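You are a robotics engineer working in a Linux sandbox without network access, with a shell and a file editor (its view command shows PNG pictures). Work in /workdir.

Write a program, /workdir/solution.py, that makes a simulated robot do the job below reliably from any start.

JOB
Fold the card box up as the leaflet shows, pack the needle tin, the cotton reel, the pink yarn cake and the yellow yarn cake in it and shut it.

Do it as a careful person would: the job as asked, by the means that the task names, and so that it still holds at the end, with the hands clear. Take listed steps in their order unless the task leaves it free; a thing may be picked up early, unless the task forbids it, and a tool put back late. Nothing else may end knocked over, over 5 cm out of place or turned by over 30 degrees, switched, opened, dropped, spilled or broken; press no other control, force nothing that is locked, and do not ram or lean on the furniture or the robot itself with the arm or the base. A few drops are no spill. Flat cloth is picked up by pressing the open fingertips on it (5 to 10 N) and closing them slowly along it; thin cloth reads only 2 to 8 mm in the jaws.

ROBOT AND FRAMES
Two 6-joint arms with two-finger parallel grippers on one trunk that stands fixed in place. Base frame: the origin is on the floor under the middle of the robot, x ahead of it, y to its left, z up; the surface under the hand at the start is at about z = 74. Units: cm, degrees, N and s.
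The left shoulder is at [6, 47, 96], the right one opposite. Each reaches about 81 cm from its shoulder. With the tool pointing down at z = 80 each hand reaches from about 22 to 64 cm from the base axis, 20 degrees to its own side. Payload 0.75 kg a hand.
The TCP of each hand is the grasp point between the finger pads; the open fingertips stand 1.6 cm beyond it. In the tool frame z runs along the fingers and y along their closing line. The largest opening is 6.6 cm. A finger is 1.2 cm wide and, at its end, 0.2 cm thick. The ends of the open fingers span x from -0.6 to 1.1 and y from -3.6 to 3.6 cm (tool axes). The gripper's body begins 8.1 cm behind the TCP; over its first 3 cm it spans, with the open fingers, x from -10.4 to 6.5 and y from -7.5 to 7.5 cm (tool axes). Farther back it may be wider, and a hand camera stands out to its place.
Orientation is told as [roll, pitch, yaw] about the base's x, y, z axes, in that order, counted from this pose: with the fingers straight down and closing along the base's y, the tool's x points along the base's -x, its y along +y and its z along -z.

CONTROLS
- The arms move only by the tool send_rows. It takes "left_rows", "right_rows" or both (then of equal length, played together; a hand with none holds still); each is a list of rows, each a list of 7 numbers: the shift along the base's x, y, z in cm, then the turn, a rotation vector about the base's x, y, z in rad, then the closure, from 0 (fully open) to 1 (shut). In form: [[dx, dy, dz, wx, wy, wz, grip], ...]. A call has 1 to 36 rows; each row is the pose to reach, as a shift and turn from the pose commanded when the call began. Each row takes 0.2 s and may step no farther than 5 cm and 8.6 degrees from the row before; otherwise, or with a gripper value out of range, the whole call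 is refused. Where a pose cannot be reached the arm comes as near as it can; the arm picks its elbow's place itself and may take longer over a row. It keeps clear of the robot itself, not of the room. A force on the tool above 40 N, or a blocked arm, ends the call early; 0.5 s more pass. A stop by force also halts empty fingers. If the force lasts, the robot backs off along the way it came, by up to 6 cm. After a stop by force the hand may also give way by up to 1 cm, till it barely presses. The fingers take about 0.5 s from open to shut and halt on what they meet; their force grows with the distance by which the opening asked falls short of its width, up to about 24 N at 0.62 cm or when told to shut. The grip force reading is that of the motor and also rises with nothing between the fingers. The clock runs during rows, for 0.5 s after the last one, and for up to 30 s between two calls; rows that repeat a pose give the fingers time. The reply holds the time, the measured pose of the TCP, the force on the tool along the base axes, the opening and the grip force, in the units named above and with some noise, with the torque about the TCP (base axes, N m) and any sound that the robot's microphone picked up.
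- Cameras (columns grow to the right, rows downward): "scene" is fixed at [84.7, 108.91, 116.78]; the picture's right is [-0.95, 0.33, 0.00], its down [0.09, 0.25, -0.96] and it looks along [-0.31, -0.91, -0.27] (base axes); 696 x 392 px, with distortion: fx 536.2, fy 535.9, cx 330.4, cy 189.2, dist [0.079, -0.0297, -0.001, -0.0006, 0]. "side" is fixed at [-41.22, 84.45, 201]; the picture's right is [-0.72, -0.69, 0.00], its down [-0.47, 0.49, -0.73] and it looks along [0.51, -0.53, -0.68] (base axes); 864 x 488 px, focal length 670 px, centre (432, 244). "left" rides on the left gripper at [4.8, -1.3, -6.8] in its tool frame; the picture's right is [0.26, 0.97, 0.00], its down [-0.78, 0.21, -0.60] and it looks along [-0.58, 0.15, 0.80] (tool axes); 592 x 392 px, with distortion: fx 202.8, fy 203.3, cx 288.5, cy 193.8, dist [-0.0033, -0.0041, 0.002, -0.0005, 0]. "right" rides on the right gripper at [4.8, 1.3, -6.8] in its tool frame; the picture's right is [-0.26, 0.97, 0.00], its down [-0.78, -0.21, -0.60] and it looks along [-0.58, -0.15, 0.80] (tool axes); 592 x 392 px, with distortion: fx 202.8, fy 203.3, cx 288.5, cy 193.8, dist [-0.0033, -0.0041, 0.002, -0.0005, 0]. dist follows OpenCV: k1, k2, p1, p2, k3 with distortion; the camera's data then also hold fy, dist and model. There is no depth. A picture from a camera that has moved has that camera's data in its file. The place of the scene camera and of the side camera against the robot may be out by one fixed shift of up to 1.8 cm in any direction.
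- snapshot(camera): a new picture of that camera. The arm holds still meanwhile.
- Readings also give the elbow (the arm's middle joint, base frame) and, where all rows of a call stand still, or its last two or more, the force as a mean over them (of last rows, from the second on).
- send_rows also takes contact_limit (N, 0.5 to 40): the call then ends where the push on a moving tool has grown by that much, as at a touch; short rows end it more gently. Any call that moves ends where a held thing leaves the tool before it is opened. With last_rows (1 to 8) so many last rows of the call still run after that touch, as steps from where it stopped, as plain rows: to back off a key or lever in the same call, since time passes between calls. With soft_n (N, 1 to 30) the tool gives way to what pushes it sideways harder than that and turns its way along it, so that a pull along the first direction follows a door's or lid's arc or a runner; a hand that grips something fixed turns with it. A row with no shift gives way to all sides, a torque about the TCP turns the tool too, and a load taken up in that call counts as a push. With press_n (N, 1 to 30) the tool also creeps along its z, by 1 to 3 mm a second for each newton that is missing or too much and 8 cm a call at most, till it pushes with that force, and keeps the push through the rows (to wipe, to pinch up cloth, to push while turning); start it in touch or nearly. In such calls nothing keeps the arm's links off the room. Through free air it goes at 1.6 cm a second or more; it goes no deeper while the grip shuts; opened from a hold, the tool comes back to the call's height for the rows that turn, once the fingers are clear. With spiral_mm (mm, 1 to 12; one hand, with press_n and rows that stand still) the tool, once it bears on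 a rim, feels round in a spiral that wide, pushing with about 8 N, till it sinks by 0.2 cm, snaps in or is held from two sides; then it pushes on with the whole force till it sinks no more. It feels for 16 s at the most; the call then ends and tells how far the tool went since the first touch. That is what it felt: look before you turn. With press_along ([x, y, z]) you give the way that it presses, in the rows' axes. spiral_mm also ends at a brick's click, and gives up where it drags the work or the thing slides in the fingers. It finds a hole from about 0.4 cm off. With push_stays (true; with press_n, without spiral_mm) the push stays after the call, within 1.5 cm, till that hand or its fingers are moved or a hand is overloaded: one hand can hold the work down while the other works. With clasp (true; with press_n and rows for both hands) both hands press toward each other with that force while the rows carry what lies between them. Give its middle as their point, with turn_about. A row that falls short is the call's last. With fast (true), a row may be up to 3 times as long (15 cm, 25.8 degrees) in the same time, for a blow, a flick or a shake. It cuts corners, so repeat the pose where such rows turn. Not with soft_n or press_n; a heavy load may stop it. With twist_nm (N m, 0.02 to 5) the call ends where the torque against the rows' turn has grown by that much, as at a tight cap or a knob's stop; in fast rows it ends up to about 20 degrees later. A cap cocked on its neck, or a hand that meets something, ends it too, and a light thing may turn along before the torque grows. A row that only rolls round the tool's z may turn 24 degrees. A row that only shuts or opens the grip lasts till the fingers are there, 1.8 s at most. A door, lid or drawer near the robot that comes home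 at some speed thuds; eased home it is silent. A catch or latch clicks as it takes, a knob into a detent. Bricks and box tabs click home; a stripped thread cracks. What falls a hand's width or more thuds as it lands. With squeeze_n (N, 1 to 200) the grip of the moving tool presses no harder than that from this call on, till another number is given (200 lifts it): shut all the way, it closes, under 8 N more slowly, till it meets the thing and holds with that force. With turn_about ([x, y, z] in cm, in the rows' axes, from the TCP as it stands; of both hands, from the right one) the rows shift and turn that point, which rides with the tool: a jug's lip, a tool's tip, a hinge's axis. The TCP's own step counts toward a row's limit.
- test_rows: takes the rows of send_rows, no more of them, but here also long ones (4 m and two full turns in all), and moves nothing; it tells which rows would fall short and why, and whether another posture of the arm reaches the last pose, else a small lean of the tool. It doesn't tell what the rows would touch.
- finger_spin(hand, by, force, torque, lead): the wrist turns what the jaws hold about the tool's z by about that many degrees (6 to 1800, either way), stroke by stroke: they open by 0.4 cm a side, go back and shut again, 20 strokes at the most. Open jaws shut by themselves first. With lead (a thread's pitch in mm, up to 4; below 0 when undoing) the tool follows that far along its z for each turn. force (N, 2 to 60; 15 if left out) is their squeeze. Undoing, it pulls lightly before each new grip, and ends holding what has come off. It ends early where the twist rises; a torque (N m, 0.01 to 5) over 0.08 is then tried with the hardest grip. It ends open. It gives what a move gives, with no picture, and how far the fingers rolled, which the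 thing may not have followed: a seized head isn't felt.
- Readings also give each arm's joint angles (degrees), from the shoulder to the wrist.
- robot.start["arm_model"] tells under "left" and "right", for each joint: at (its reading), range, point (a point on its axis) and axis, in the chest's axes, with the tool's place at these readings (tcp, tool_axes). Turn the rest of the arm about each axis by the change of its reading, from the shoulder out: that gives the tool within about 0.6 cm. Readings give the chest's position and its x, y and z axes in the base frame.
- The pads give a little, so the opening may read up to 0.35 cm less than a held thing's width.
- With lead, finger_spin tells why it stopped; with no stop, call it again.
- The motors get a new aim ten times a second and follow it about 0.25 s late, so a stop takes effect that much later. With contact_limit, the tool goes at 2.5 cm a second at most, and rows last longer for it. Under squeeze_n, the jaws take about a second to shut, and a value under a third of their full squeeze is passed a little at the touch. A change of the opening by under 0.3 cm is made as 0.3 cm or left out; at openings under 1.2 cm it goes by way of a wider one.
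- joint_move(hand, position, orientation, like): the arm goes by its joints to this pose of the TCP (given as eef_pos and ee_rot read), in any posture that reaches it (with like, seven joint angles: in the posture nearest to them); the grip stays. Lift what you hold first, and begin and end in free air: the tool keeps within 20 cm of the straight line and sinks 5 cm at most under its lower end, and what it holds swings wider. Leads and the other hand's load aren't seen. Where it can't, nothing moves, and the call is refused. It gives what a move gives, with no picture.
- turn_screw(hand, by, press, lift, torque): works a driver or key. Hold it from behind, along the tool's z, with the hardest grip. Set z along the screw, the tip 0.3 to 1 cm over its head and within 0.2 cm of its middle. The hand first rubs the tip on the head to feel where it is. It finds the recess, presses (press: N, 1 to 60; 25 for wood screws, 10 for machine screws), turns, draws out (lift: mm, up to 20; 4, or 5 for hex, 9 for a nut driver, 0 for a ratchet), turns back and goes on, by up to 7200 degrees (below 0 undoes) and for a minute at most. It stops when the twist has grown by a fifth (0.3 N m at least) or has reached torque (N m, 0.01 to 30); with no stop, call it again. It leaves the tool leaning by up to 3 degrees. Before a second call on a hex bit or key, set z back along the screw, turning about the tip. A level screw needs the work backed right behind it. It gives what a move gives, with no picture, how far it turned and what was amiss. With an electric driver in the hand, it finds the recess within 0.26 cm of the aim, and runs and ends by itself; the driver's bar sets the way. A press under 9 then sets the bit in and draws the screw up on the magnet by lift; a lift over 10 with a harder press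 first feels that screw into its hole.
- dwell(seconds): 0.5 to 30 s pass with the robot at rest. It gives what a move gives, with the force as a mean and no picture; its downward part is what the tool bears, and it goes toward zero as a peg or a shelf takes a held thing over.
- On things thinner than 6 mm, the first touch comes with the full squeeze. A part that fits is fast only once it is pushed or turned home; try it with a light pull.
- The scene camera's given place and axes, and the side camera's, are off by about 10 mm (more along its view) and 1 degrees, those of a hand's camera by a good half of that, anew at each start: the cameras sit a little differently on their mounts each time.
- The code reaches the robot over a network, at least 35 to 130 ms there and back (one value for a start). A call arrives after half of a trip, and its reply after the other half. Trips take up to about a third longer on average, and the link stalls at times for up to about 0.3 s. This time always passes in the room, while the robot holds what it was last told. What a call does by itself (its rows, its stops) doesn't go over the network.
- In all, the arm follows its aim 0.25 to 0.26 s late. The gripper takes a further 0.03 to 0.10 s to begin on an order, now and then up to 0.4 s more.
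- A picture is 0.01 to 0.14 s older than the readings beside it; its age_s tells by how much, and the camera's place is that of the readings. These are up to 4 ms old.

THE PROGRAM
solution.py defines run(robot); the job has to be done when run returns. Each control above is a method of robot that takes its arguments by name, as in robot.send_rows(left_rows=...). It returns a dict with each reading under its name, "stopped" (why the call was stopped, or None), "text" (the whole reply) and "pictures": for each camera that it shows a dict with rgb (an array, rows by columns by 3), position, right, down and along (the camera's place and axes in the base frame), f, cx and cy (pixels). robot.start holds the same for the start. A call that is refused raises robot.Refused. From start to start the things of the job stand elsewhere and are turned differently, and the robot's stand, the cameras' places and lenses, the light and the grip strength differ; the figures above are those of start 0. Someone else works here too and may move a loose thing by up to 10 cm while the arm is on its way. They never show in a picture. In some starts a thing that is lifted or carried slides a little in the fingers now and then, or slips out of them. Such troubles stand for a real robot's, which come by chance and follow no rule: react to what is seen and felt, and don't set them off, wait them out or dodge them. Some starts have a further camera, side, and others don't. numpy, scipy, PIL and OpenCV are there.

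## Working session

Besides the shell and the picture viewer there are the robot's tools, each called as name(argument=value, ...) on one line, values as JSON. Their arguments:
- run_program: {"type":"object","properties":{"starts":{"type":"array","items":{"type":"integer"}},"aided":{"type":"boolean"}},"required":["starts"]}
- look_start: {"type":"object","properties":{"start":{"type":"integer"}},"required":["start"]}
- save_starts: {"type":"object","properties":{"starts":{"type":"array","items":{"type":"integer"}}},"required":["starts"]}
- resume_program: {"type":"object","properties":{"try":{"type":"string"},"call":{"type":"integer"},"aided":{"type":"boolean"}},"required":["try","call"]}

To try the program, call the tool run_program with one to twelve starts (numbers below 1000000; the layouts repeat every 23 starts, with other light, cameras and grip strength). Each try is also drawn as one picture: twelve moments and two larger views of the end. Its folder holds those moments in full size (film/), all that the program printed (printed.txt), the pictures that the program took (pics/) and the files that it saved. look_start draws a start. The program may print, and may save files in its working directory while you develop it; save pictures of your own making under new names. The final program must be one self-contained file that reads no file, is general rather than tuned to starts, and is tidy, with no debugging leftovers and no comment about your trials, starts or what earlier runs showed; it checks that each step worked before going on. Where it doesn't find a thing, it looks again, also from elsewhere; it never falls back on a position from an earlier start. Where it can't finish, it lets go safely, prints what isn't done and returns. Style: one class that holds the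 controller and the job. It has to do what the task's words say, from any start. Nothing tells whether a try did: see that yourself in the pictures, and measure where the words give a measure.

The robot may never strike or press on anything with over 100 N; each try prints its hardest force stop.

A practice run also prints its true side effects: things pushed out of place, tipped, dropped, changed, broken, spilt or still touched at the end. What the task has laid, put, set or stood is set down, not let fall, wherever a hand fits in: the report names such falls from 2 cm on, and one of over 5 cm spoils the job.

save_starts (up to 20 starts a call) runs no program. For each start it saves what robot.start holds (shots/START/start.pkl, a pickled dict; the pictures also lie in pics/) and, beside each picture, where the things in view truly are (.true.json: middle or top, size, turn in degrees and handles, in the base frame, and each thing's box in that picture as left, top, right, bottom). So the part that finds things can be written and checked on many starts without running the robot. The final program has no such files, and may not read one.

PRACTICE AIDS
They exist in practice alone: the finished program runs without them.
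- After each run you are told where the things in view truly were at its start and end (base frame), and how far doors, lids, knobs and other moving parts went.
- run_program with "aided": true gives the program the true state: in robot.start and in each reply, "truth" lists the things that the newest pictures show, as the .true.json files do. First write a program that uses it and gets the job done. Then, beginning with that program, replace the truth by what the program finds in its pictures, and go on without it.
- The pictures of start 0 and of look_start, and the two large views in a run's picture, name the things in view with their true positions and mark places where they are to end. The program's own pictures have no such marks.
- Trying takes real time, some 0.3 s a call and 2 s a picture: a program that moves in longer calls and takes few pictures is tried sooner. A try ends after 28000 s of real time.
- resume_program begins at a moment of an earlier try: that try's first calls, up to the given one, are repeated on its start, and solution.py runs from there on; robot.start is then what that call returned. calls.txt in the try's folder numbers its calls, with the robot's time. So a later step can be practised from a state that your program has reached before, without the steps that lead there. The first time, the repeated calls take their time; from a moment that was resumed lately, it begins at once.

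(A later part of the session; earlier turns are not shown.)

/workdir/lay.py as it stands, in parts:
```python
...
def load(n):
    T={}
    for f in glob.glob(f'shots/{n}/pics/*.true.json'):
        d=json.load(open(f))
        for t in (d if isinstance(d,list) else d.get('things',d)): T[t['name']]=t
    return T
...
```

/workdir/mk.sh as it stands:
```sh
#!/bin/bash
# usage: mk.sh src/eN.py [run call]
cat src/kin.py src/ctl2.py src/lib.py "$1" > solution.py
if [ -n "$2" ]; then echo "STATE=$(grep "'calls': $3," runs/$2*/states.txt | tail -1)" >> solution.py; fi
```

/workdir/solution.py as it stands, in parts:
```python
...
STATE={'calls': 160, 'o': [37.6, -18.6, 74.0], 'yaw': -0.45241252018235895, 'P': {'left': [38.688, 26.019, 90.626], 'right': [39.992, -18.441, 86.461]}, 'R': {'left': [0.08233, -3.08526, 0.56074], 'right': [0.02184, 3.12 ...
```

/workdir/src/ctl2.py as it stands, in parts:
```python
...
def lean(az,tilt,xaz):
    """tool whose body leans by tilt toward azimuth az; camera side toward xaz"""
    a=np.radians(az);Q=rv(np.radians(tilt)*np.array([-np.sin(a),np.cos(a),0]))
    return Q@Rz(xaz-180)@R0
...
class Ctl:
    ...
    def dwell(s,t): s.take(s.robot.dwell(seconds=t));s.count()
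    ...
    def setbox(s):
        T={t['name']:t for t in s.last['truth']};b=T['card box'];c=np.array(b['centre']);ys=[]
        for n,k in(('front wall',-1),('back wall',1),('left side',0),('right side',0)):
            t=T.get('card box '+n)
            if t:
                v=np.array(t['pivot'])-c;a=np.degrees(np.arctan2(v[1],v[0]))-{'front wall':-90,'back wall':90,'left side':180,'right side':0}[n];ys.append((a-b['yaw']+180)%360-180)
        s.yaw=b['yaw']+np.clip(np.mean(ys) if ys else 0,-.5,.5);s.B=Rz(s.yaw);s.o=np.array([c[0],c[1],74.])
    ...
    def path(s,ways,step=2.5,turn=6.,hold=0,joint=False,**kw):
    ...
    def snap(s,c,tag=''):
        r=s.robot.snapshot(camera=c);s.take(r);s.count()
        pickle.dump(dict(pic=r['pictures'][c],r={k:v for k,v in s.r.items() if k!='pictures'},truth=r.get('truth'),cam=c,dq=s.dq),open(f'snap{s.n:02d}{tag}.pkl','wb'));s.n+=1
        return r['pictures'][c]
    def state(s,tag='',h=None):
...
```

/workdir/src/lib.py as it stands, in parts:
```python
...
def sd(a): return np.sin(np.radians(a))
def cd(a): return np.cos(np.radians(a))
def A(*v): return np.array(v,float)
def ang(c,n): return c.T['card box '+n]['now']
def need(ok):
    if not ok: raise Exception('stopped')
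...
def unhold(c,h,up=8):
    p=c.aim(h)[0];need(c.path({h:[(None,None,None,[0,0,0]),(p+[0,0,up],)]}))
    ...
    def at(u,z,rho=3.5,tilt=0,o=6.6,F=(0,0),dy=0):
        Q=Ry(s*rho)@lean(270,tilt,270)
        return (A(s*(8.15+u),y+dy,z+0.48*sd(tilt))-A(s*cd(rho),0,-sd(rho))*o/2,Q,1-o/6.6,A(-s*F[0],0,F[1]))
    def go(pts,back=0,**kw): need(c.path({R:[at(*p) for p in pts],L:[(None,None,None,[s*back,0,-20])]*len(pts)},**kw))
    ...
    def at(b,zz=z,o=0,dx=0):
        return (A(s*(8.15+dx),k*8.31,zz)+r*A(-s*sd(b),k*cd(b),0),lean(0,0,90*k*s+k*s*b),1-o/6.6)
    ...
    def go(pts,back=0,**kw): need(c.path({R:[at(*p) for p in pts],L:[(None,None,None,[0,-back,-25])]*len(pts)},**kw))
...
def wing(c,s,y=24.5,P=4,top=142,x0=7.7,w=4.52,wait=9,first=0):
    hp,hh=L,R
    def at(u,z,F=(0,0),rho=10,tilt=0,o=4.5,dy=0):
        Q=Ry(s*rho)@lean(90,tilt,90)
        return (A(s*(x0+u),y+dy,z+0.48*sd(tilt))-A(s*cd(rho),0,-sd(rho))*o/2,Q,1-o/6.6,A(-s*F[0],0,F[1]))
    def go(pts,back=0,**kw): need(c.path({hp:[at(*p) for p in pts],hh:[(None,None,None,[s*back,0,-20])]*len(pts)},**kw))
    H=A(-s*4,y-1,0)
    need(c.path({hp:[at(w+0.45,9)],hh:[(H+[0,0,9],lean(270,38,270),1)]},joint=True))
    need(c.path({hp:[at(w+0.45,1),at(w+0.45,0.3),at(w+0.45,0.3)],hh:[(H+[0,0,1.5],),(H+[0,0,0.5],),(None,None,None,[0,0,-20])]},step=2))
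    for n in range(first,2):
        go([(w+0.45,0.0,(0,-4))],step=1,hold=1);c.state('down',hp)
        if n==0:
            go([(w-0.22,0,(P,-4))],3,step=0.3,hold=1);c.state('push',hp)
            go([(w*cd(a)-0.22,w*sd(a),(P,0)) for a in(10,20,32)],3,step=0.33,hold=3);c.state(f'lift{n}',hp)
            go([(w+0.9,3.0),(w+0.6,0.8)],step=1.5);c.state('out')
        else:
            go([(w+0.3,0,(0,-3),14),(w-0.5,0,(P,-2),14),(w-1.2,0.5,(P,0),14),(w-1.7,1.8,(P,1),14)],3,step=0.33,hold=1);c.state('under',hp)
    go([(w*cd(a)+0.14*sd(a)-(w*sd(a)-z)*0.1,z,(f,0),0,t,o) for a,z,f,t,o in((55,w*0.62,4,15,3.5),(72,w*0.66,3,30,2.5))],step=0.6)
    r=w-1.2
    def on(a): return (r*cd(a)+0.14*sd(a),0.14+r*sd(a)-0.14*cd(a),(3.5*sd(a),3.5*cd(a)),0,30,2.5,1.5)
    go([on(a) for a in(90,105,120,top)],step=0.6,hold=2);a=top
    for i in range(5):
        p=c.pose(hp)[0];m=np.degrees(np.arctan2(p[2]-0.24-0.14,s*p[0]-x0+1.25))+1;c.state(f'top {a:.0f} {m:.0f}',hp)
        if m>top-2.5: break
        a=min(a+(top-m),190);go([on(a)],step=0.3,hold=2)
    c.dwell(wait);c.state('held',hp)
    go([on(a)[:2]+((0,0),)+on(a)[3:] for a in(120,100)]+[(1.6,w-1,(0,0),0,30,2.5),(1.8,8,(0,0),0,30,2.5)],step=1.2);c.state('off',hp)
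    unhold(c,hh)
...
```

resume_program(try="057_start5", call=160, aided=true)

```text
start 5: the program ran to its end; ended at 519 s after 21 calls; force stops 0; side effects: none; picture: runs/058_start5/film.png
truly, at the start (base frame, cm): card box middle [39.2, -5.4, 74.1], turned 1.0 degrees; needle tin middle [43.2, -33.1, 74.9], turned -23.0 degrees; card box inside top [39.2, -5.3, 74.3], turned 1.0 degrees; cotton reel middle [59.0, -24.3, 75.1], turned -43.0 degrees; pink yarn cake middle [40.4, 35.3, 75.2], turned -104.0 degrees; yellow yarn cake middle [54.2, 32.4, 75.2], turned 89.0 degrees; card box front wall middle [39.4, -16.8, 74.1], turned to -0.0 degrees (shut 90.0, open 0.0); card box wall top middle [39.4, -19.8, 74.1], turned to -0.0 degrees (shut 90.0, open 0.0); card box inner wall middle [39.5, -22.7, 74.1], turned to -0.0 degrees (shut 90.0, open 0.0); card box left front ear middle [28.6, -16.9, 74.1], turned to -0.0 degrees (shut 90.0, open 0.0); card box right front ear middle [50.2, -16.5, 74.1], turned to -0.0 degrees (shut 90.0, open 0.0); card box left side middle [28.4, -5.6, 74.1], turned to -0.0 degrees (shut 90.0, open 0.0); card box right side middle [50.0, -5.3, 74.1], turned to -0.0 degrees (shut 90.0, open 0.0); card box left lid wing middle [29.1, 16.9, 74.1], turned to 0.0 degrees (shut 90.0, open 0.0); card box lid middle [38.9, 16.7, 74.1], turned to 0.0 degrees (shut 90.0, open 0.0); card box left back ear middle [28.2, 5.6, 74.1], turned to 0.0 degrees (shut 90.0, open 0.0)
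truly, at the end (base frame, cm): card box middle [38.9, -10.6, 74.2], turned -3.0 degrees; needle tin middle [43.2, -33.1, 74.9], turned -23.0 degrees; card box inside top [38.9, -10.4, 74.3], turned -3.0 degrees; cotton reel middle [59.0, -24.3, 75.1], turned -43.0 degrees; pink yarn cake middle [40.4, 35.3, 75.2], turned -104.0 degrees; yellow yarn cake middle [54.2, 32.4, 75.2], turned 89.0 degrees; card box right lid wing middle [48.0, 11.4, 76.2], turned to 84.6 degrees (shut 90.0, open 0.0); card box left lid wing middle [31.7, 12.4, 76.1], turned to 69.0 degrees (shut 90.0, open 0.0); card box lid middle [40.1, 11.5, 74.1], turned to 0.0 degrees (shut 90.0, open 0.0); card box lid flap middle [40.6, 19.2, 76.3], turned to 102.9 degrees (shut 90.0, open 0.0); card box back wall middle [39.5, 0.8, 74.2], turned to -0.0 degrees (shut 90.0, open 0.0); card box left back ear middle [34.2, -1.9, 76.8], turned to 89.3 degrees (shut 90.0, open 0.0); card box right back ear middle [44.6, -2.5, 76.9], turned to 89.4 degrees (shut 90.0, open 0.0); card box left side middle [30.7, -10.1, 76.8], turned to 90.3 degrees (shut 90.0, open 0.0); box leaflet middle [73.5, 8.7, 87.3], turned -92.0 degrees; card box right side middle [47.0, -11.0, 76.8], turned to 89.0 degrees (shut 90.0, open 0.0)
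truly, parts that move: card box front wall turns from 90 (shut) to 0 (open) degrees: -0 at the start, -0 to 89.8 on the way, 89.5 at the end; card box wall top turns from 90 (shut) to 0 (open) degrees: -0 at the start, -0 to 85 on the way, 84.3 at the end; card box inner wall turns from 90 (shut) to 0 (open) degrees: -0 at the start, -0 to 95.5 on the way, 94.9 at the end; card box left front ear turns from 90 (shut) to 0 (open) degrees: -0 at the start, -0 to -0 on the way, -0 at the end; card box right front ear turns from 90 (shut) to 0 (open) degrees: -0 at the start, -0 to -0 on the way, -0 at the end; card box left side turns from 90 (shut) to 0 (open) degrees: -0 at the start, -0 to 90.4 on the way, 90.3 at the end; card box right side turns from 90 (shut) to 0 (open) degrees: -0 at the start, -0 to 89.1 on the way, 89 at the end; card box left lid wing turns from 90 (shut) to 0 (open) degrees: 0 at the start, 0 to 118.3 on the way, 69 at the end
[163] down e[-0.3  0.2  0.1] o4.52 SL=90 SR=89 eBL=89 eBR=89 WL=6 WR=16 Fl=103 x=39.3 y=-11.0
[164] under e[-1.1  0.  -0.5] o4.73 WL=21 x=39.2
[166] top 142 139 e[-0.6  0.2 -0.4] o2.56 I=95 WL=106 x=38.5 yaw=-5.0
[167] top 145 143 e[-0.5  0.2 -0.3] o2.53 WL=114
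[168] held e[-0.3  0.1 -0.3] o2.53 WL=118 x=38.4
[169] off e[-0.1  0.2 -0.3] o2.45 WL=69
[175] down e[-0.2  0.2 -0. ] o4.42 y=-10.9
[176] under e[-0.1  0.   0.6] o4.54 WR=52
[178] top 142 145 e[-0.3 -0.2 -0. ] o2.53 WR=142 x=38.9 y=-10.7 yaw=-3.0
[179] held e[-0.4 -0.2 -0. ] o2.53 WR=143
[180] off e[-0.1  0.1 -0.3] o2.49 WR=85
[181]   y=-10.6
```

```bash
cd /workdir; cat >> src/lib.py <<'E'
def lidpt(b,l,u,n=0):
    """point u along the lid from its hinge, n off its inner face; back wall at b, lid hinge at l"""
    e=b+l
    return A(0,8.66+5.28*cd(b)+u*cd(e)-n*sd(e),0.14+5.28*sd(b)+u*sd(e)+n*cd(e))
def backwall(c):
    need(c.path({R:[([0,-8.33,10],lean(0,0,180),0.5)],L:[([-7.7,21.5,9],lean(90,15,90),0.4)]},joint=True))
    need(c.path({R:[([0,-8.33,2.5],),(None,None,1),(None,None,None,[0,0,-5])],L:[([-7.7,21.5,2.3],),(None,None,1),(None,)]},hold=3));c.state('grip',L)
    need(c.path({L:[(lidpt(b,0,7.56,2.2)+[-7.7,0,0],lean(90,15-b*0.6,90)) for b in(10,20,30,40,48)]},step=1.2,hold=10));c.state('up',L)
    need(c.path({L:[(lidpt(b,0,7.56,2.2)+[-7.7,0,0],lean(90,15-b*0.6,90)) for b in(35,24)]+[(None,None,0.6),(None,None,0.6),(lidpt(24,0,7.56,2.2)+[-7.7,0,10],)]},step=1.2));c.state('off',L)
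    Q=lean(90,50,90)
    need(c.path({L:[([0,34,18],Q,1),([0,33,3],Q),(lidpt(12,0,14.5),Q)]},step=1.5));c.state('under',L)
    need(c.path({L:[(lidpt(b,0,13.8,-0.3),Q) for b in(20,35,50,65,80,90,92)]},step=1.2,hold=10));c.state('up',L)
def run_back(c):
    Q=lean(90,50,90)
    need(c.path({L:[(lidpt(b,0,13.8,-0.3),Q) for b in(80,65,50,35)]},step=1.5));c.state('back',L)
E
cat > src/e26.py <<'E'
def run(robot):
    c=Ctl(robot);c.load(STATE)
    need(c.go(L,[0,33,14]))
    backwall(c);c.snap('scene');run_back(c);c.snap('scene');c.state()
    need(c.path({R:[(None,None,0.6,[0,0,0]),(None,None,0.6),([0,-8.33,9],)]}))
    Qr=lean(270,45,270)
    need(c.path({R:[([0,-9,10],Qr,0.3)]},joint=True))
    need(c.path({R:[([0,-8.2,6.5],),([0,-8.2,5.8],),(None,None,None,[0,0,-10])]},step=1));c.state('hold',R)
    Q=lean(90,50,90)
    need(c.path({L:[(lidpt(b,0,13.8,-0.3),Q) for b in(50,65,80,90)]},step=1.2));c.state('up',L)
    for l in(20,35,45,55,65,72,78,84,90,93):
        need(c.path({L:[(lidpt(90,l,13.0,-0.3),lean(90,50-l*0.3,90))]},step=0.8));c.state(f'l{l}',L)
        if l in(45,72,93): c.snap('scene')
    c.dwell(5)
    need(c.path({L:[(lidpt(90,90,13.0,-12),)]},step=0.8));c.state('off');unhold(c,R);c.dwell(5);c.snap('scene');c.state()
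E
./mk.sh src/e26.py 058 181
```

```text
(no output)
```

resume_program(try="058_start5", call=181, aided=true)

```text
start 5: the program ran to its end; ended at 601 s after 34 calls; force stops 0; side effects: none; picture: runs/059_start5/film.png
truly, at the start (base frame, cm): card box middle [39.2, -5.4, 74.1], turned 1.0 degrees; needle tin middle [43.2, -33.1, 74.9], turned -23.0 degrees; card box inside top [39.2, -5.3, 74.3], turned 1.0 degrees; cotton reel middle [59.0, -24.3, 75.1], turned -43.0 degrees; pink yarn cake middle [40.4, 35.3, 75.2], turned -104.0 degrees; yellow yarn cake middle [54.2, 32.4, 75.2], turned 89.0 degrees; card box front wall middle [39.4, -16.8, 74.1], turned to -0.0 degrees (shut 90.0, open 0.0); card box wall top middle [39.4, -19.8, 74.1], turned to -0.0 degrees (shut 90.0, open 0.0); card box inner wall middle [39.5, -22.7, 74.1], turned to -0.0 degrees (shut 90.0, open 0.0); card box left front ear middle [28.6, -16.9, 74.1], turned to -0.0 degrees (shut 90.0, open 0.0); card box right front ear middle [50.2, -16.5, 74.1], turned to -0.0 degrees (shut 90.0, open 0.0); card box left side middle [28.4, -5.6, 74.1], turned to -0.0 degrees (shut 90.0, open 0.0); card box right side middle [50.0, -5.3, 74.1], turned to -0.0 degrees (shut 90.0, open 0.0); card box left lid wing middle [29.1, 16.9, 74.1], turned to 0.0 degrees (shut 90.0, open 0.0); card box lid middle [38.9, 16.7, 74.1], turned to 0.0 degrees (shut 90.0, open 0.0); card box left back ear middle [28.2, 5.6, 74.1], turned to 0.0 degrees (shut 90.0, open 0.0)
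truly, at the end (base frame, cm): card box middle [39.2, -10.9, 74.1], turned -3.0 degrees; needle tin middle [43.2, -33.1, 74.9], turned -23.0 degrees; card box inside top [39.2, -10.8, 74.3], turned -3.0 degrees; cotton reel middle [59.0, -24.3, 75.1], turned -43.0 degrees; pink yarn cake middle [40.4, 35.3, 75.2], turned -104.0 degrees; yellow yarn cake middle [54.2, 32.4, 75.2], turned 89.0 degrees; card box wall top middle [38.7, -19.3, 79.5], turned to 84.6 degrees (shut 90.0, open 0.0); card box inner wall middle [38.8, -18.9, 76.9], turned to 94.6 degrees (shut 90.0, open 0.0); card box front wall middle [38.7, -19.6, 76.8], turned to 89.5 degrees (shut 90.0, open 0.0); card box right front ear middle [44.0, -19.5, 76.9], turned to 89.6 degrees (shut 90.0, open 0.0); card box left side middle [31.1, -10.5, 76.8], turned to 90.3 degrees (shut 90.0, open 0.0); card box right side middle [47.4, -11.4, 76.8], turned to 89.0 degrees (shut 90.0, open 0.0); card box left back ear middle [34.4, -2.3, 76.8], turned to 89.2 degrees (shut 90.0, open 0.0); card box right back ear middle [44.9, -2.9, 76.8], turned to 89.2 degrees (shut 90.0, open 0.0); card box back wall middle [39.8, 0.3, 74.7], turned to 11.9 degrees (shut 90.0, open 0.0); card box left lid wing middle [31.9, 11.3, 78.7], turned to 69.0 degrees (shut 90.0, open 0.0)
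truly, parts that move: card box front wall turns from 90 (shut) to 0 (open) degrees: -0 at the start, -0 to 90.5 on the way, 89.5 at the end; card box wall top turns from 90 (shut) to 0 (open) degrees: -0 at the start, -0 to 85.2 on the way, 84.6 at the end; card box inner wall turns from 90 (shut) to 0 (open) degrees: -0 at the start, -0 to 95.8 on the way, 94.6 at the end; card box left front ear turns from 90 (shut) to 0 (open) degrees: -0 at the start, -0 to -0 on the way, -0 at the end; card box right front ear turns from 90 (shut) to 0 (open) degrees: -0 at the start, -0 to 90.1 on the way, 89.6 at the end; card box left side turns from 90 (shut) to 0 (open) degrees: -0 at the start, -0 to 90.4 on the way, 90.3 at the end; card box right side turns from 90 (shut) to 0 (open) degrees: -0 at the start, -0 to 89.1 on the way, 89 at the end; card box left lid wing turns from 90 (shut) to 0 (open) degrees: 0 at the start, 0 to 118.3 on the way, 69 at the end
[184] grip e[-0.2 -0.  -0.3] o0.2 F=90 T=85 I=96 SL=90 SR=89 eFR=90 WL=89 Fl=103 x=38.8 y=-10.8 yaw=-3.0
[185] up e[ 0.2  1.  -0.5] o0.18 I=95 eBL=89 L=-2 WL=90 x=39.1 y=-11.2 tilt=2
[186] off e[-0.1  0.2 -0.2] o2.67 eBR=89 WL=69 x=39.0 tilt=0
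[187] under e[ 0.   0.3 -0.3] o0.0 I=96 L=-3 WR=84 Fl=120
[189] up e[-0.2  0.1 -0.2] o0.0 B=12
[191] back e[-0.1  0.2 -0.3] o0.0 L=-1 Fl=103
[192]   
[196] hold e[ 0.1 -0.   0.2] o4.77 T=84 I=95
[197] up e[-0.1  0.1 -0.2] o0.0 y=-11.1
[198] l20 e[-0.2  0.3 -0.2] o0.0 x=39.1
[199] l35 e[-0.1  0.2 -0.2] o0.0 
[200] l45 e[-0.2  0.3 -0.2] o0.0 
[202] l55 e[-0.3  0.3 -0.5] o0.0 
[203] l65 e[-0.2  0.2 -0.2] o0.0 
[204] l72 e[-0.2  0.3 -0.4] o0.0 
[206] l78 e[-0.2  0.2 -0. ] o0.0 
[207] l84 e[-0.1  0.2 -0.1] o0.0 
[208] l90 e[-0.2  0.2 -0.2] o0.0 
[209] l93 e[-0.1  0.1 -0.1] o0.0 
[212] off  
[215]   T=85 x=39.2 y=-10.9
```

View /workdir/runs/059_start5/film.png

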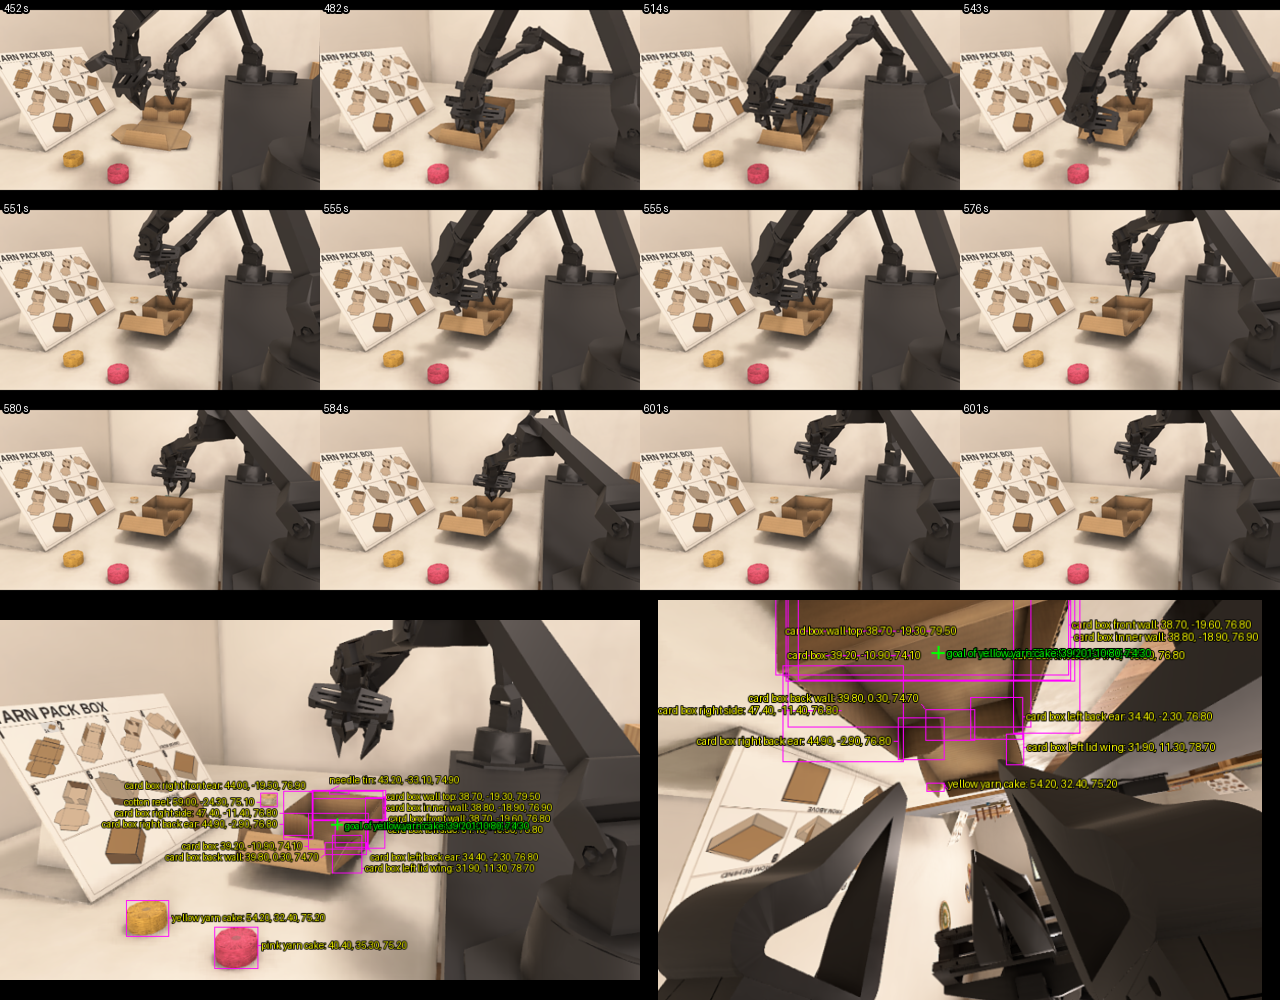

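```bash
cd /workdir; grep -n "B=\|now" runs/059*/printed.txt | head -3; python3 - <<'E'
import re
E
ls runs/059*/pics
```

```text
5:[189] up e[-0.2  0.1 -0.2] o0.0 B=12
246_scene.json
246_scene.png
248_scene.json
248_scene.png
257_scene.json
257_scene.png
261_scene.json
261_scene.png
266_scene.json
266_scene.png
271_scene.json
271_scene.png
```

```bash
cd /workdir; cat > src/e26.py <<'E'
def run(robot):
    c=Ctl(robot);c.load(STATE)
    Q=lean(90,50,90)
    need(c.path({L:[([0,35,14],Q,1),([0,33,1.2],Q),([0,28,1.2],Q)]},step=1.5));c.state('under',L)
    need(c.path({L:[(lidpt(b,0,13.8,-0.3),Q) for b in(10,20,35,50)]},step=1.2));c.snap('scene');c.state('up',L)
    need(c.path({L:[(lidpt(b,0,13.8,-0.3),Q) for b in(65,80,90,92)]},step=1.2,hold=20));c.snap('scene');c.state('up',L)
    run_back(c);c.snap('scene');c.state()
    need(c.path({R:[(None,None,0.6,[0,0,0]),(None,None,0.6),([0,-8.33,9],)]}))
    Qr=lean(270,45,270)
    need(c.path({R:[([0,-9,10],Qr,0.3)]},joint=True))
    need(c.path({R:[([0,-8.2,6.5],),([0,-8.2,5.8],),(None,None,None,[0,0,-10])]},step=1));c.state('hold',R)
    Q=lean(90,50,90)
    need(c.path({L:[(lidpt(b,0,13.8,-0.3),Q) for b in(50,65,80,90)]},step=1.2));c.state('up',L)
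    for l in(20,35,45,55,65,72,78,84,90,93):
        need(c.path({L:[(lidpt(90,l,13.0,-0.3),lean(90,50-l*0.3,90))]},step=0.8))
        if l in(35,45,55,72,84,93): c.snap('scene')
        c.state(f'l{l}',L)
    c.dwell(5)
    need(c.path({L:[(lidpt(90,90,13.0,-12),)]},step=0.8));c.state('off');unhold(c,R);c.dwell(5);c.snap('scene');c.state()
E
./mk.sh src/e26.py 059 186
```

```text
(no output)
```

resume_program(try="059_start5", call=186, aided=true)

```text
start 5: the program crashed; ended at 586 s after 26 calls; force stops 0; side effects: pack roll is still touched; pack lid is still touched; picture: runs/060_start5/film.png
truly, at the start (base frame, cm): card box middle [39.2, -5.4, 74.1], turned 1.0 degrees; needle tin middle [43.2, -33.1, 74.9], turned -23.0 degrees; card box inside top [39.2, -5.3, 74.3], turned 1.0 degrees; cotton reel middle [59.0, -24.3, 75.1], turned -43.0 degrees; pink yarn cake middle [40.4, 35.3, 75.2], turned -104.0 degrees; yellow yarn cake middle [54.2, 32.4, 75.2], turned 89.0 degrees; card box front wall middle [39.4, -16.8, 74.1], turned to -0.0 degrees (shut 90.0, open 0.0); card box wall top middle [39.4, -19.8, 74.1], turned to -0.0 degrees (shut 90.0, open 0.0); card box inner wall middle [39.5, -22.7, 74.1], turned to -0.0 degrees (shut 90.0, open 0.0); card box left front ear middle [28.6, -16.9, 74.1], turned to -0.0 degrees (shut 90.0, open 0.0); card box right front ear middle [50.2, -16.5, 74.1], turned to -0.0 degrees (shut 90.0, open 0.0); card box left side middle [28.4, -5.6, 74.1], turned to -0.0 degrees (shut 90.0, open 0.0); card box right side middle [50.0, -5.3, 74.1], turned to -0.0 degrees (shut 90.0, open 0.0); card box left lid wing middle [29.1, 16.9, 74.1], turned to 0.0 degrees (shut 90.0, open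 0.0); card box lid middle [38.9, 16.7, 74.1], turned to 0.0 degrees (shut 90.0, open 0.0); card box left back ear middle [28.2, 5.6, 74.1], turned to 0.0 degrees (shut 90.0, open 0.0)
truly, at the end (base frame, cm): card box middle [40.1, -11.5, 74.1], turned -6.0 degrees; needle tin middle [43.2, -33.1, 74.9], turned -23.0 degrees; card box inside top [40.1, -11.3, 74.3], turned -6.0 degrees; cotton reel middle [59.0, -24.3, 75.1], turned -43.0 degrees; pink yarn cake middle [40.4, 35.3, 75.2], turned -104.0 degrees; yellow yarn cake middle [54.2, 32.4, 75.2], turned 89.0 degrees; card box wall top middle [39.3, -19.8, 79.5], turned to 80.3 degrees (shut 90.0, open 0.0); card box lid flap middle [39.4, -18.7, 77.7], turned to 102.7 degrees (shut 90.0, open 0.0); card box lid middle [40.2, -11.1, 79.7], turned to 87.5 degrees (shut 90.0, open 0.0); card box front wall middle [39.3, -20.1, 76.8], turned to 89.5 degrees (shut 90.0, open 0.0); card box inner wall middle [39.3, -19.4, 76.9], turned to 98.8 degrees (shut 90.0, open 0.0); card box right front ear middle [44.5, -20.3, 76.9], turned to 89.6 degrees (shut 90.0, open 0.0); card box left side middle [31.9, -10.7, 76.8], turned to 88.7 degrees (shut 90.0, open 0.0); card box left lid wing middle [30.5, -10.4, 80.2], turned to -13.8 degrees (shut 90.0, open 0.0); card box right lid wing middle [47.9, -12.3, 77.6], turned to 87.8 degrees (shut 90.0, open 0.0); card box right side middle [48.3, -12.3, 76.8], turned to 88.8 degrees (shut 90.0, open 0.0)
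truly, parts that move: card box front wall turns from 90 (shut) to 0 (open) degrees: -0 at the start, -0 to 90.5 on the way, 89.5 at the end; card box wall top turns from 90 (shut) to 0 (open) degrees: -0 at the start, -0 to 85.2 on the way, 80.3 at the end; card box inner wall turns from 90 (shut) to 0 (open) degrees: -0 at the start, -0 to 98.8 on the way, 98.8 at the end; card box left front ear turns from 90 (shut) to 0 (open) degrees: -0 at the start, -0 to -0 on the way, -0 at the end; card box right front ear turns from 90 (shut) to 0 (open) degrees: -0 at the start, -0 to 90.1 on the way, 89.6 at the end; card box left side turns from 90 (shut) to 0 (open) degrees: -0 at the start, -0 to 90.3 on the way, 88.7 at the end; card box right side turns from 90 (shut) to 0 (open) degrees: -0 at the start, -0 to 89 on the way, 88.8 at the end; card box left lid wing turns from 90 (shut) to 0 (open) degrees: 0 at the start, -13.8 to 90.3 on the way, -13.8 at the end
[187] under e[ 0.5  1.5 -0.5] o0.0 F=90 T=85 I=96 SL=90 SR=89 eFR=90 L=-4 WL=69 WR=84 Fl=103 x=39.2 y=-11.4 yaw=-4.0
[189] up e[-0.   0.2 -0.3] o0.0 L=11 y=-11.5
[191] up e[-0.   0.2 -0.2] o0.0 L=10
[192] back e[-0.   0.2 -0.3] o0.0 L=0
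[193]   
[197] hold e[ 0.1 -0.1  0.2] o4.75 T=84 I=95
[198] up e[-0.1  0.2 -0.2] o0.0 L=7 x=39.3
[199] l20 e[ 0.1  0.4 -0.2] o0.0 L=17 tilt=1
[201] l35 e[ 0.1  0.4 -0.2] o0.0 L=32
[203] l45 e[0.1 0.4 0.3] o0.0 L=40 WL=68 tilt=2
[205] l55 e[0.4 0.1 2.3] o0.0 SL=89 L=42 WL=60 WR=85 x=39.6 yaw=-5.0 tilt=7
[206] l65 e[ 0.6 -0.5  4.6] o0.0 L=44 WL=56 x=39.9 y=-11.7 tilt=13
[208] l72 e[ 0.8 -0.9  6. ] o0.0 T=83 I=96 L=46 WL=51 WR=86 x=40.1 y=-11.8 yaw=-6.0 tilt=17
[209] l78 e[0.5 0.4 0.3] o0.0 T=80 I=99 L=76 WL=5 WR=88 x=40.2 y=-11.4 tilt=3
[211] l84 e[0.5 0.5 0.2] o0.0 L=83 WL=-5 x=40.1 y=-11.5 tilt=0
[212] l90 e[0.5 0.2 0.6] o0.0 L=88 WL=-14
Traceback (most recent call last):
  File "solution.py", line 361, in run
    need(c.path({L:[(lidpt(90,l,13.0,-0.3),lean(90,50-l*0.3,90))]},step=0.8))
         ~~~~~~^^^^^^^^^^^^^^^^^^^^^^^^^^^^^^^^^^^^^^^^^^^^^^^^^^^^^^^^^^^^^
  File "solution.py", line 157, in path
    else: q=s.solve(h,cur[h][0]+(nxt[h][0]-cur[h][0])*f,rv(w*f)@cur[h][1])
            ~~~~~~~^^^^^^^^^^^^^^^^^^^^^^^^^^^^^^^^^^^^^^^^^^^^^^^^^^^^^^^
  File "solution.py", line 140, in solve
    if (q<LO+1).any() or (q>HI-1).any(): raise Exception(f'limit {h} {p} {q}')
                                         ^^^^^^^^^^^^^^^^^^^^^^^^^^^^^^^^^^^^^
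Exception: limit left [ 0.   -4.34  5.04] [ 58.81  69.38  27.7   13.93  53.84 -34.45]
```

View /workdir/runs/060_start5/film.png

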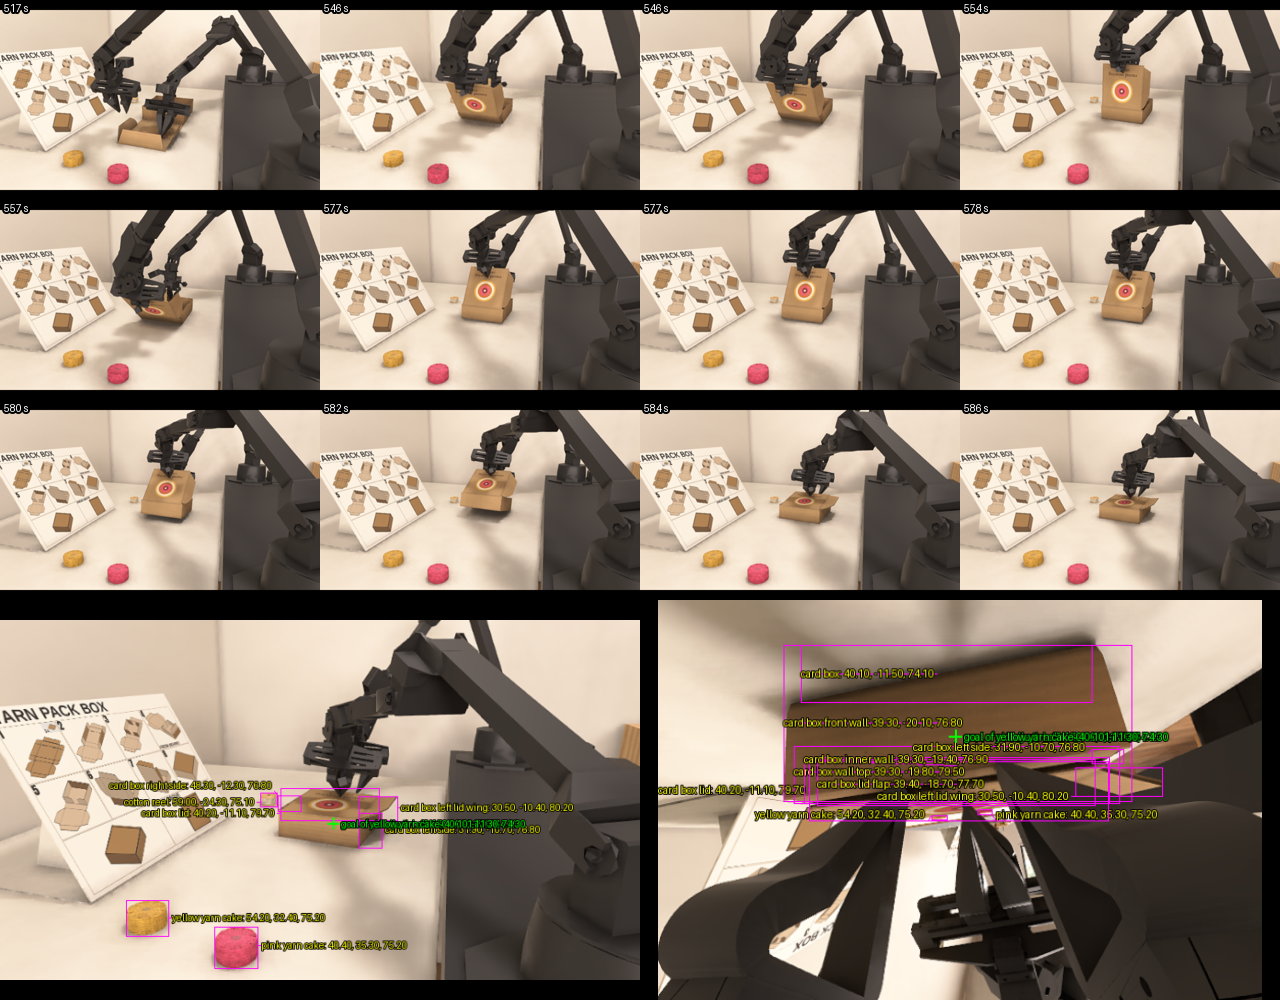

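```bash
cd /workdir; python3 - <<'E'
s=open('src/lib.py').read()
a=s.index("    need(c.path({hp:[at(w+0.45,9)]");b=s.index("    r=w-1.2\n")
s=s[:a]+'''    need(c.path({hp:[at(w+0.45,9)],hh:[(H+[0,0,9],lean(270,38,270),1)]},joint=True))
    need(c.path({hp:[at(w+0.45,1),at(w+0.45,0.3),at(w+0.45,0.3)],hh:[(H+[0,0,1.5],),(H+[0,0,0.5],),(None,None,None,[0,0,-20])]},step=2))
    for n in range(first,2):
        go([(w+0.45,0.0,(0,-4))],step=1,hold=1);c.state('down',hp)
        go([(w-0.22,0,(P,-4))],3,step=0.3,hold=1);c.state('push',hp)
        go([(w*cd(a)-0.22,w*sd(a)-(0.5 if n and a>15 else 0),(P,0)) for a in((10,20,32) if n==0 else (8,20,35,45))],3,step=0.33,hold=3);c.state(f'lift{n}',hp)
        if n==0: go([(w+0.9,3.0),(w+0.6,0.8)],step=1.5);c.state('out')
    if first<2: go([(w*cd(a)+0.14*sd(a)-(w*sd(a)-z)*0.1,z,(f,0),0,t,o) for a,z,f,t,o in((55,w*0.62,4,15,3.5),(72,w*0.66,3,30,2.5))],step=0.6)
    else: go([(w,3,(0,0),0,30,2.5)])
'''+s[b:]
a=s.index("    Q=lean(90,50,90)\n    need(c.path({L:[([0,34,18]");b=s.index("def run_back")
s=s[:a]+'''    Q=lean(90,50,90)
    need(c.path({L:[([0,35,16],Q,1),([0,33,1.2],Q),([0,29,1.2],Q)]},step=1.5));c.state('under',L)
    need(c.path({L:[(lidpt(b,0,u,-0.3),Q) for b,u in((10,15),(20,15),(35,14.8),(50,14.5),(65,14),(80,13.5),(88,13.5))]},step=1.2,hold=20));c.snap('scene');c.state('up',L)
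'''+s[b:]
open('src/lib.py','w').write(s)
E
cat > src/e26.py <<'E'
def run(robot):
    c=Ctl(robot);c.load(STATE)
    need(c.go(R,[0,14,14]));need(c.go(L,[-8,30,12]));wing(c,-1,first=2,top=148);c.setbox()
    need(c.go(L,[0,33,14]))
    backwall(c);run_back(c);c.snap('scene');c.state()
    need(c.path({L:[([0,45,25],)]}))
    need(c.path({R:[([-1,2,2.5],None,None,[0,0,-1])]},step=1));c.state('drag',R)
    need(c.path({R:[(None,None,0.6,[0,0,0]),(None,None,0.6),([-1,2,9],)]}));c.snap('scene');c.setbox()
    Qr=lean(270,45,270)
    need(c.path({R:[([0,-9,10],Qr,0.3)]},joint=True))
    need(c.path({R:[([0,-8.2,6.5],),([0,-8.2,5.8],),(None,None,None,[0,0,-10])]},step=1));c.state('hold',R)
    Q=lean(90,50,90)
    need(c.path({L:[([0,30,8],Q)]+[(lidpt(b,0,13.5,-0.3),Q) for b in(35,50,65,80,90)]},step=1.2));c.state('up',L)
    for l in(20,35,45,55,65,72,78,84,90,93):
        need(c.path({L:[(lidpt(90,l,13.0,-0.3),lean(90,50-l*0.3,90))]},step=0.8))
        if l in(35,45,55,72,84,93): c.snap('scene')
        c.state(f'l{l}',L)
    c.dwell(5)
    need(c.path({L:[(lidpt(90,90,13.0,-12),)]},step=0.8));c.state('off');unhold(c,R);c.dwell(5);c.snap('scene');c.state()
E
./mk.sh src/e26.py 058 181
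```

```text
(no output)
```

resume_program(try="058_start5", call=181, aided=true)

```text
start 5: the program ran to its end; ended at 644 s after 50 calls; force stops 0; side effects: none; picture: runs/061_start5/film.png
truly, at the start (base frame, cm): card box middle [39.2, -5.4, 74.1], turned 1.0 degrees; needle tin middle [43.2, -33.1, 74.9], turned -23.0 degrees; card box inside top [39.2, -5.3, 74.3], turned 1.0 degrees; cotton reel middle [59.0, -24.3, 75.1], turned -43.0 degrees; pink yarn cake middle [40.4, 35.3, 75.2], turned -104.0 degrees; yellow yarn cake middle [54.2, 32.4, 75.2], turned 89.0 degrees; card box front wall middle [39.4, -16.8, 74.1], turned to -0.0 degrees (shut 90.0, open 0.0); card box wall top middle [39.4, -19.8, 74.1], turned to -0.0 degrees (shut 90.0, open 0.0); card box inner wall middle [39.5, -22.7, 74.1], turned to -0.0 degrees (shut 90.0, open 0.0); card box left front ear middle [28.6, -16.9, 74.1], turned to -0.0 degrees (shut 90.0, open 0.0); card box right front ear middle [50.2, -16.5, 74.1], turned to -0.0 degrees (shut 90.0, open 0.0); card box left side middle [28.4, -5.6, 74.1], turned to -0.0 degrees (shut 90.0, open 0.0); card box right side middle [50.0, -5.3, 74.1], turned to -0.0 degrees (shut 90.0, open 0.0); card box left lid wing middle [29.1, 16.9, 74.1], turned to 0.0 degrees (shut 90.0, open 0.0); card box lid middle [38.9, 16.7, 74.1], turned to 0.0 degrees (shut 90.0, open 0.0); card box left back ear middle [28.2, 5.6, 74.1], turned to 0.0 degrees (shut 90.0, open 0.0)
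truly, at the end (base frame, cm): card box middle [39.1, -0.3, 74.1], turned -3.0 degrees; needle tin middle [43.2, -33.1, 74.9], turned -23.0 degrees; card box inside top [39.1, -0.2, 74.3], turned -3.0 degrees; cotton reel middle [59.0, -24.3, 75.1], turned -43.0 degrees; pink yarn cake middle [40.4, 35.3, 75.2], turned -104.0 degrees; yellow yarn cake middle [54.2, 32.4, 75.2], turned 89.0 degrees; card box wall top middle [38.6, -8.7, 79.5], turned to 84.2 degrees (shut 90.0, open 0.0); card box lid flap middle [39.5, 7.3, 93.4], turned to 102.5 degrees (shut 90.0, open 0.0); card box inner wall middle [38.6, -8.3, 76.9], turned to 95.0 degrees (shut 90.0, open 0.0); card box front wall middle [38.5, -9.0, 76.8], turned to 89.5 degrees (shut 90.0, open 0.0); card box right front ear middle [43.8, -9.0, 76.8], turned to 89.6 degrees (shut 90.0, open 0.0); card box left lid wing middle [31.9, 9.0, 86.2], turned to 89.4 degrees (shut 90.0, open 0.0); card box lid middle [39.7, 10.6, 86.2], turned to 50.0 degrees (shut 90.0, open 0.0); card box right lid wing middle [47.5, 8.1, 86.2], turned to 84.7 degrees (shut 90.0, open 0.0); card box left side middle [30.9, 0.1, 76.8], turned to 90.3 degrees (shut 90.0, open 0.0); card box right side middle [47.2, -0.8, 76.8], turned to 89.1 degrees (shut 90.0, open 0.0)
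truly, parts that move: card box front wall turns from 90 (shut) to 0 (open) degrees: -0 at the start, -0 to 90.5 on the way, 89.5 at the end; card box wall top turns from 90 (shut) to 0 (open) degrees: -0 at the start, -0 to 85 on the way, 84.2 at the end; card box inner wall turns from 90 (shut) to 0 (open) degrees: -0 at the start, -0 to 95.7 on the way, 95 at the end; card box left front ear turns from 90 (shut) to 0 (open) degrees: -0 at the start, -0 to -0 on the way, -0 at the end; card box right front ear turns from 90 (shut) to 0 (open) degrees: -0 at the start, -0 to 90 on the way, 89.6 at the end; card box left side turns from 90 (shut) to 0 (open) degrees: -0 at the start, -0 to 90.3 on the way, 90.3 at the end; card box right side turns from 90 (shut) to 0 (open) degrees: -0 at the start, -0 to 89.1 on the way, 89.1 at the end; card box left lid wing turns from 90 (shut) to 0 (open) degrees: 0 at the start, 0 to 156.1 on the way, 89.4 at the end
[187] top 148 149 e[-0.4  0.3 -0.4] o2.59 SL=90 SR=89 eBL=89 eBR=89 WL=155 WR=85 Fl=103 x=38.8 y=-10.5 yaw=-3.0
[188] held e[-0.2  0.3 -0.4] o2.59 WL=156
[189] off e[-0.1  0.1 -0.2] o2.53 WL=93
[193] grip e[-0.3  0.2 -0.4] o0.2 F=90 T=85 I=96 eFR=90 WL=89 x=38.7 y=-10.8
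[194] up e[ 0.3  1.  -0.5] o0.18 L=-1 WL=90 x=39.1 y=-11.4 tilt=2
[195] off e[-0.1  0.2 -0.2] o2.67 x=39.0 y=-11.2 yaw=-2.0 tilt=0
[196] under e[-0.2  0.2 -0.4] o0.0 L=-2 WR=84
[199] up e[ 0.   0.2 -0.2] o0.0 L=10 yaw=-3.0
[200] back e[-0.1  0.2 -0.3] o0.0 L=0
[201]   
[203] drag e[-0.1 -0.3 -0.2] o0.83 B=32 x=38.4 y=-0.5
[208] hold e[ 0.  -0.1  0.1] o4.76 T=84 I=95
[210] up e[-0.   0.3 -0.3] o0.0 L=7
[211] l20 e[ 0.   0.3 -0.2] o0.0 L=18 tilt=1
[213] l35 e[ 0.2  0.4 -0.2] o0.0 L=34
[215] l45 e[ 0.2  0.4 -0.2] o0.0 L=44 WR=85
[217] l55 e[ 0.2  0.4 -0.2] o0.0 L=54 WR=87
[218] l65 e[ 0.1  0.4 -0.2] o0.0 L=65 tilt=0
[220] l72 e[ 0.1  0.3 -0.2] o0.0 L=72 WR=88
[221] l78 e[ 0.1  0.3 -0.1] o0.0 L=78
[223] l84 e[0.6 0.2 0.7] o0.0 L=81 x=38.6 tilt=1
[224] l90 e[1.1 0.1 2. ] o0.0 L=82 x=38.8 tilt=4
[226] l93 e[ 1.5 -0.   2.6] o0.0 B=90 L=84 WL=89 y=-0.6 tilt=7
[228] off  L=64 WR=87 Fl=102 x=39.1 y=-0.4 tilt=4
[231]   L=50 WR=85 y=-0.3 tilt=0
```

View /workdir/runs/061_start5/film.png

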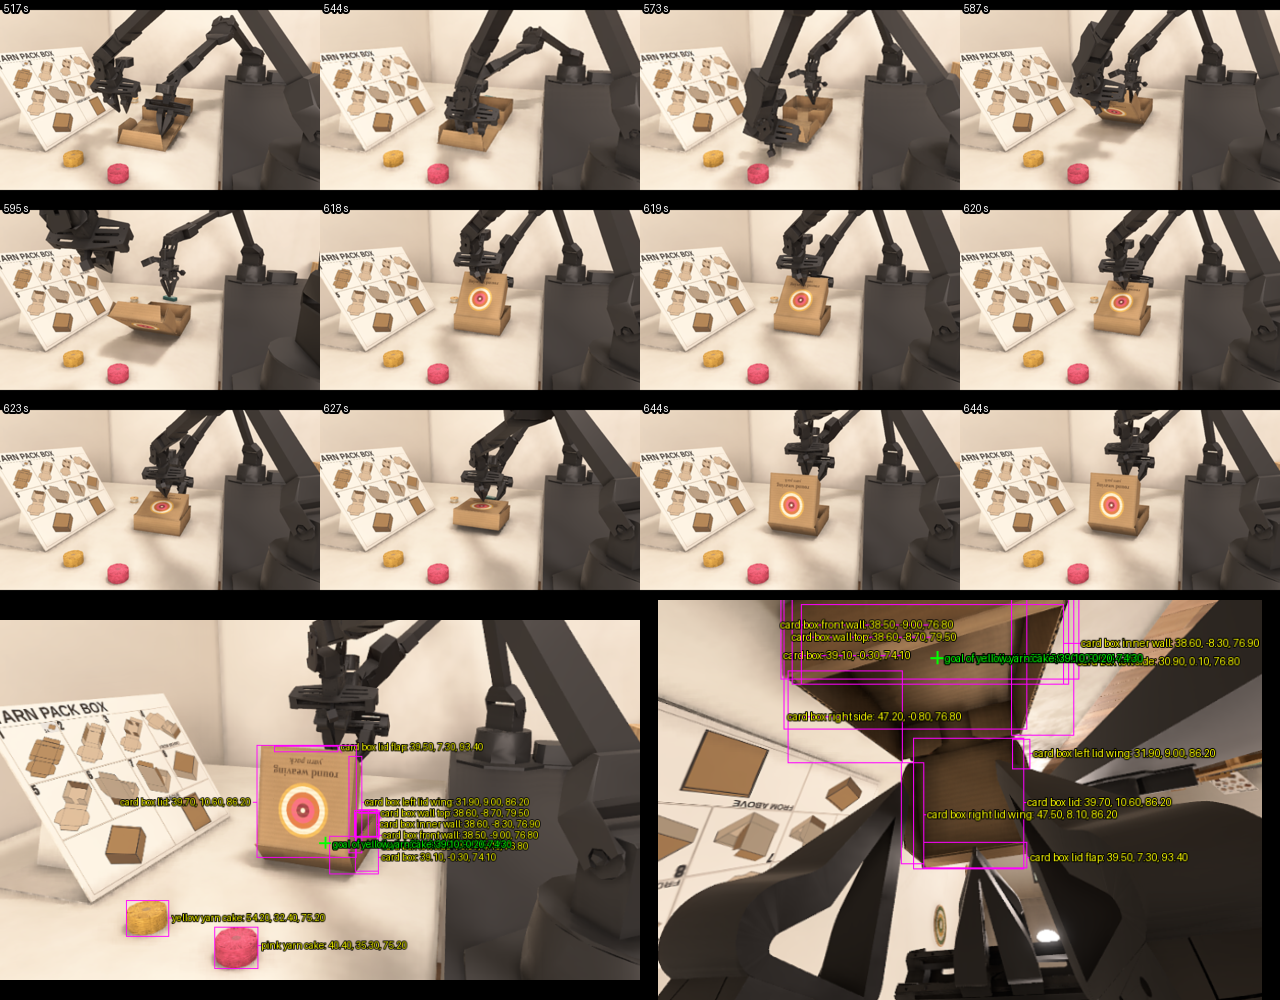

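```bash
cd /workdir; cat > src/e27.py <<'E'
def run(robot):
    c=Ctl(robot);c.load(STATE)
    need(c.path({R:[(None,None,None,[0,0,0]),([0,-10,7.5],),([0,-22,12],)]}));c.state('R off')
    for l,f in((84,0),(88,0),(89,4),(89,10)):
        need(c.path({L:[(lidpt(90,l,13.0,-0.4),lean(90,25,90),None,[0,0,-f])]},step=0.6,hold=2));c.snap(R)
        c.state(f'l{l}',L);print([ang(c,n) for n in('back wall','lid','left lid wing','right lid wing','lid flap')])
    c.dwell(5)
    need(c.path({L:[(None,None,None,[0,0,0]),(lidpt(90,90,13.0,-2),),(lidpt(90,90,13.0,-12),)]},step=0.8));c.state('off');c.dwell(5);c.snap('scene');c.state()
E
./mk.sh src/e27.py 061 221
```

```text
(no output)
```

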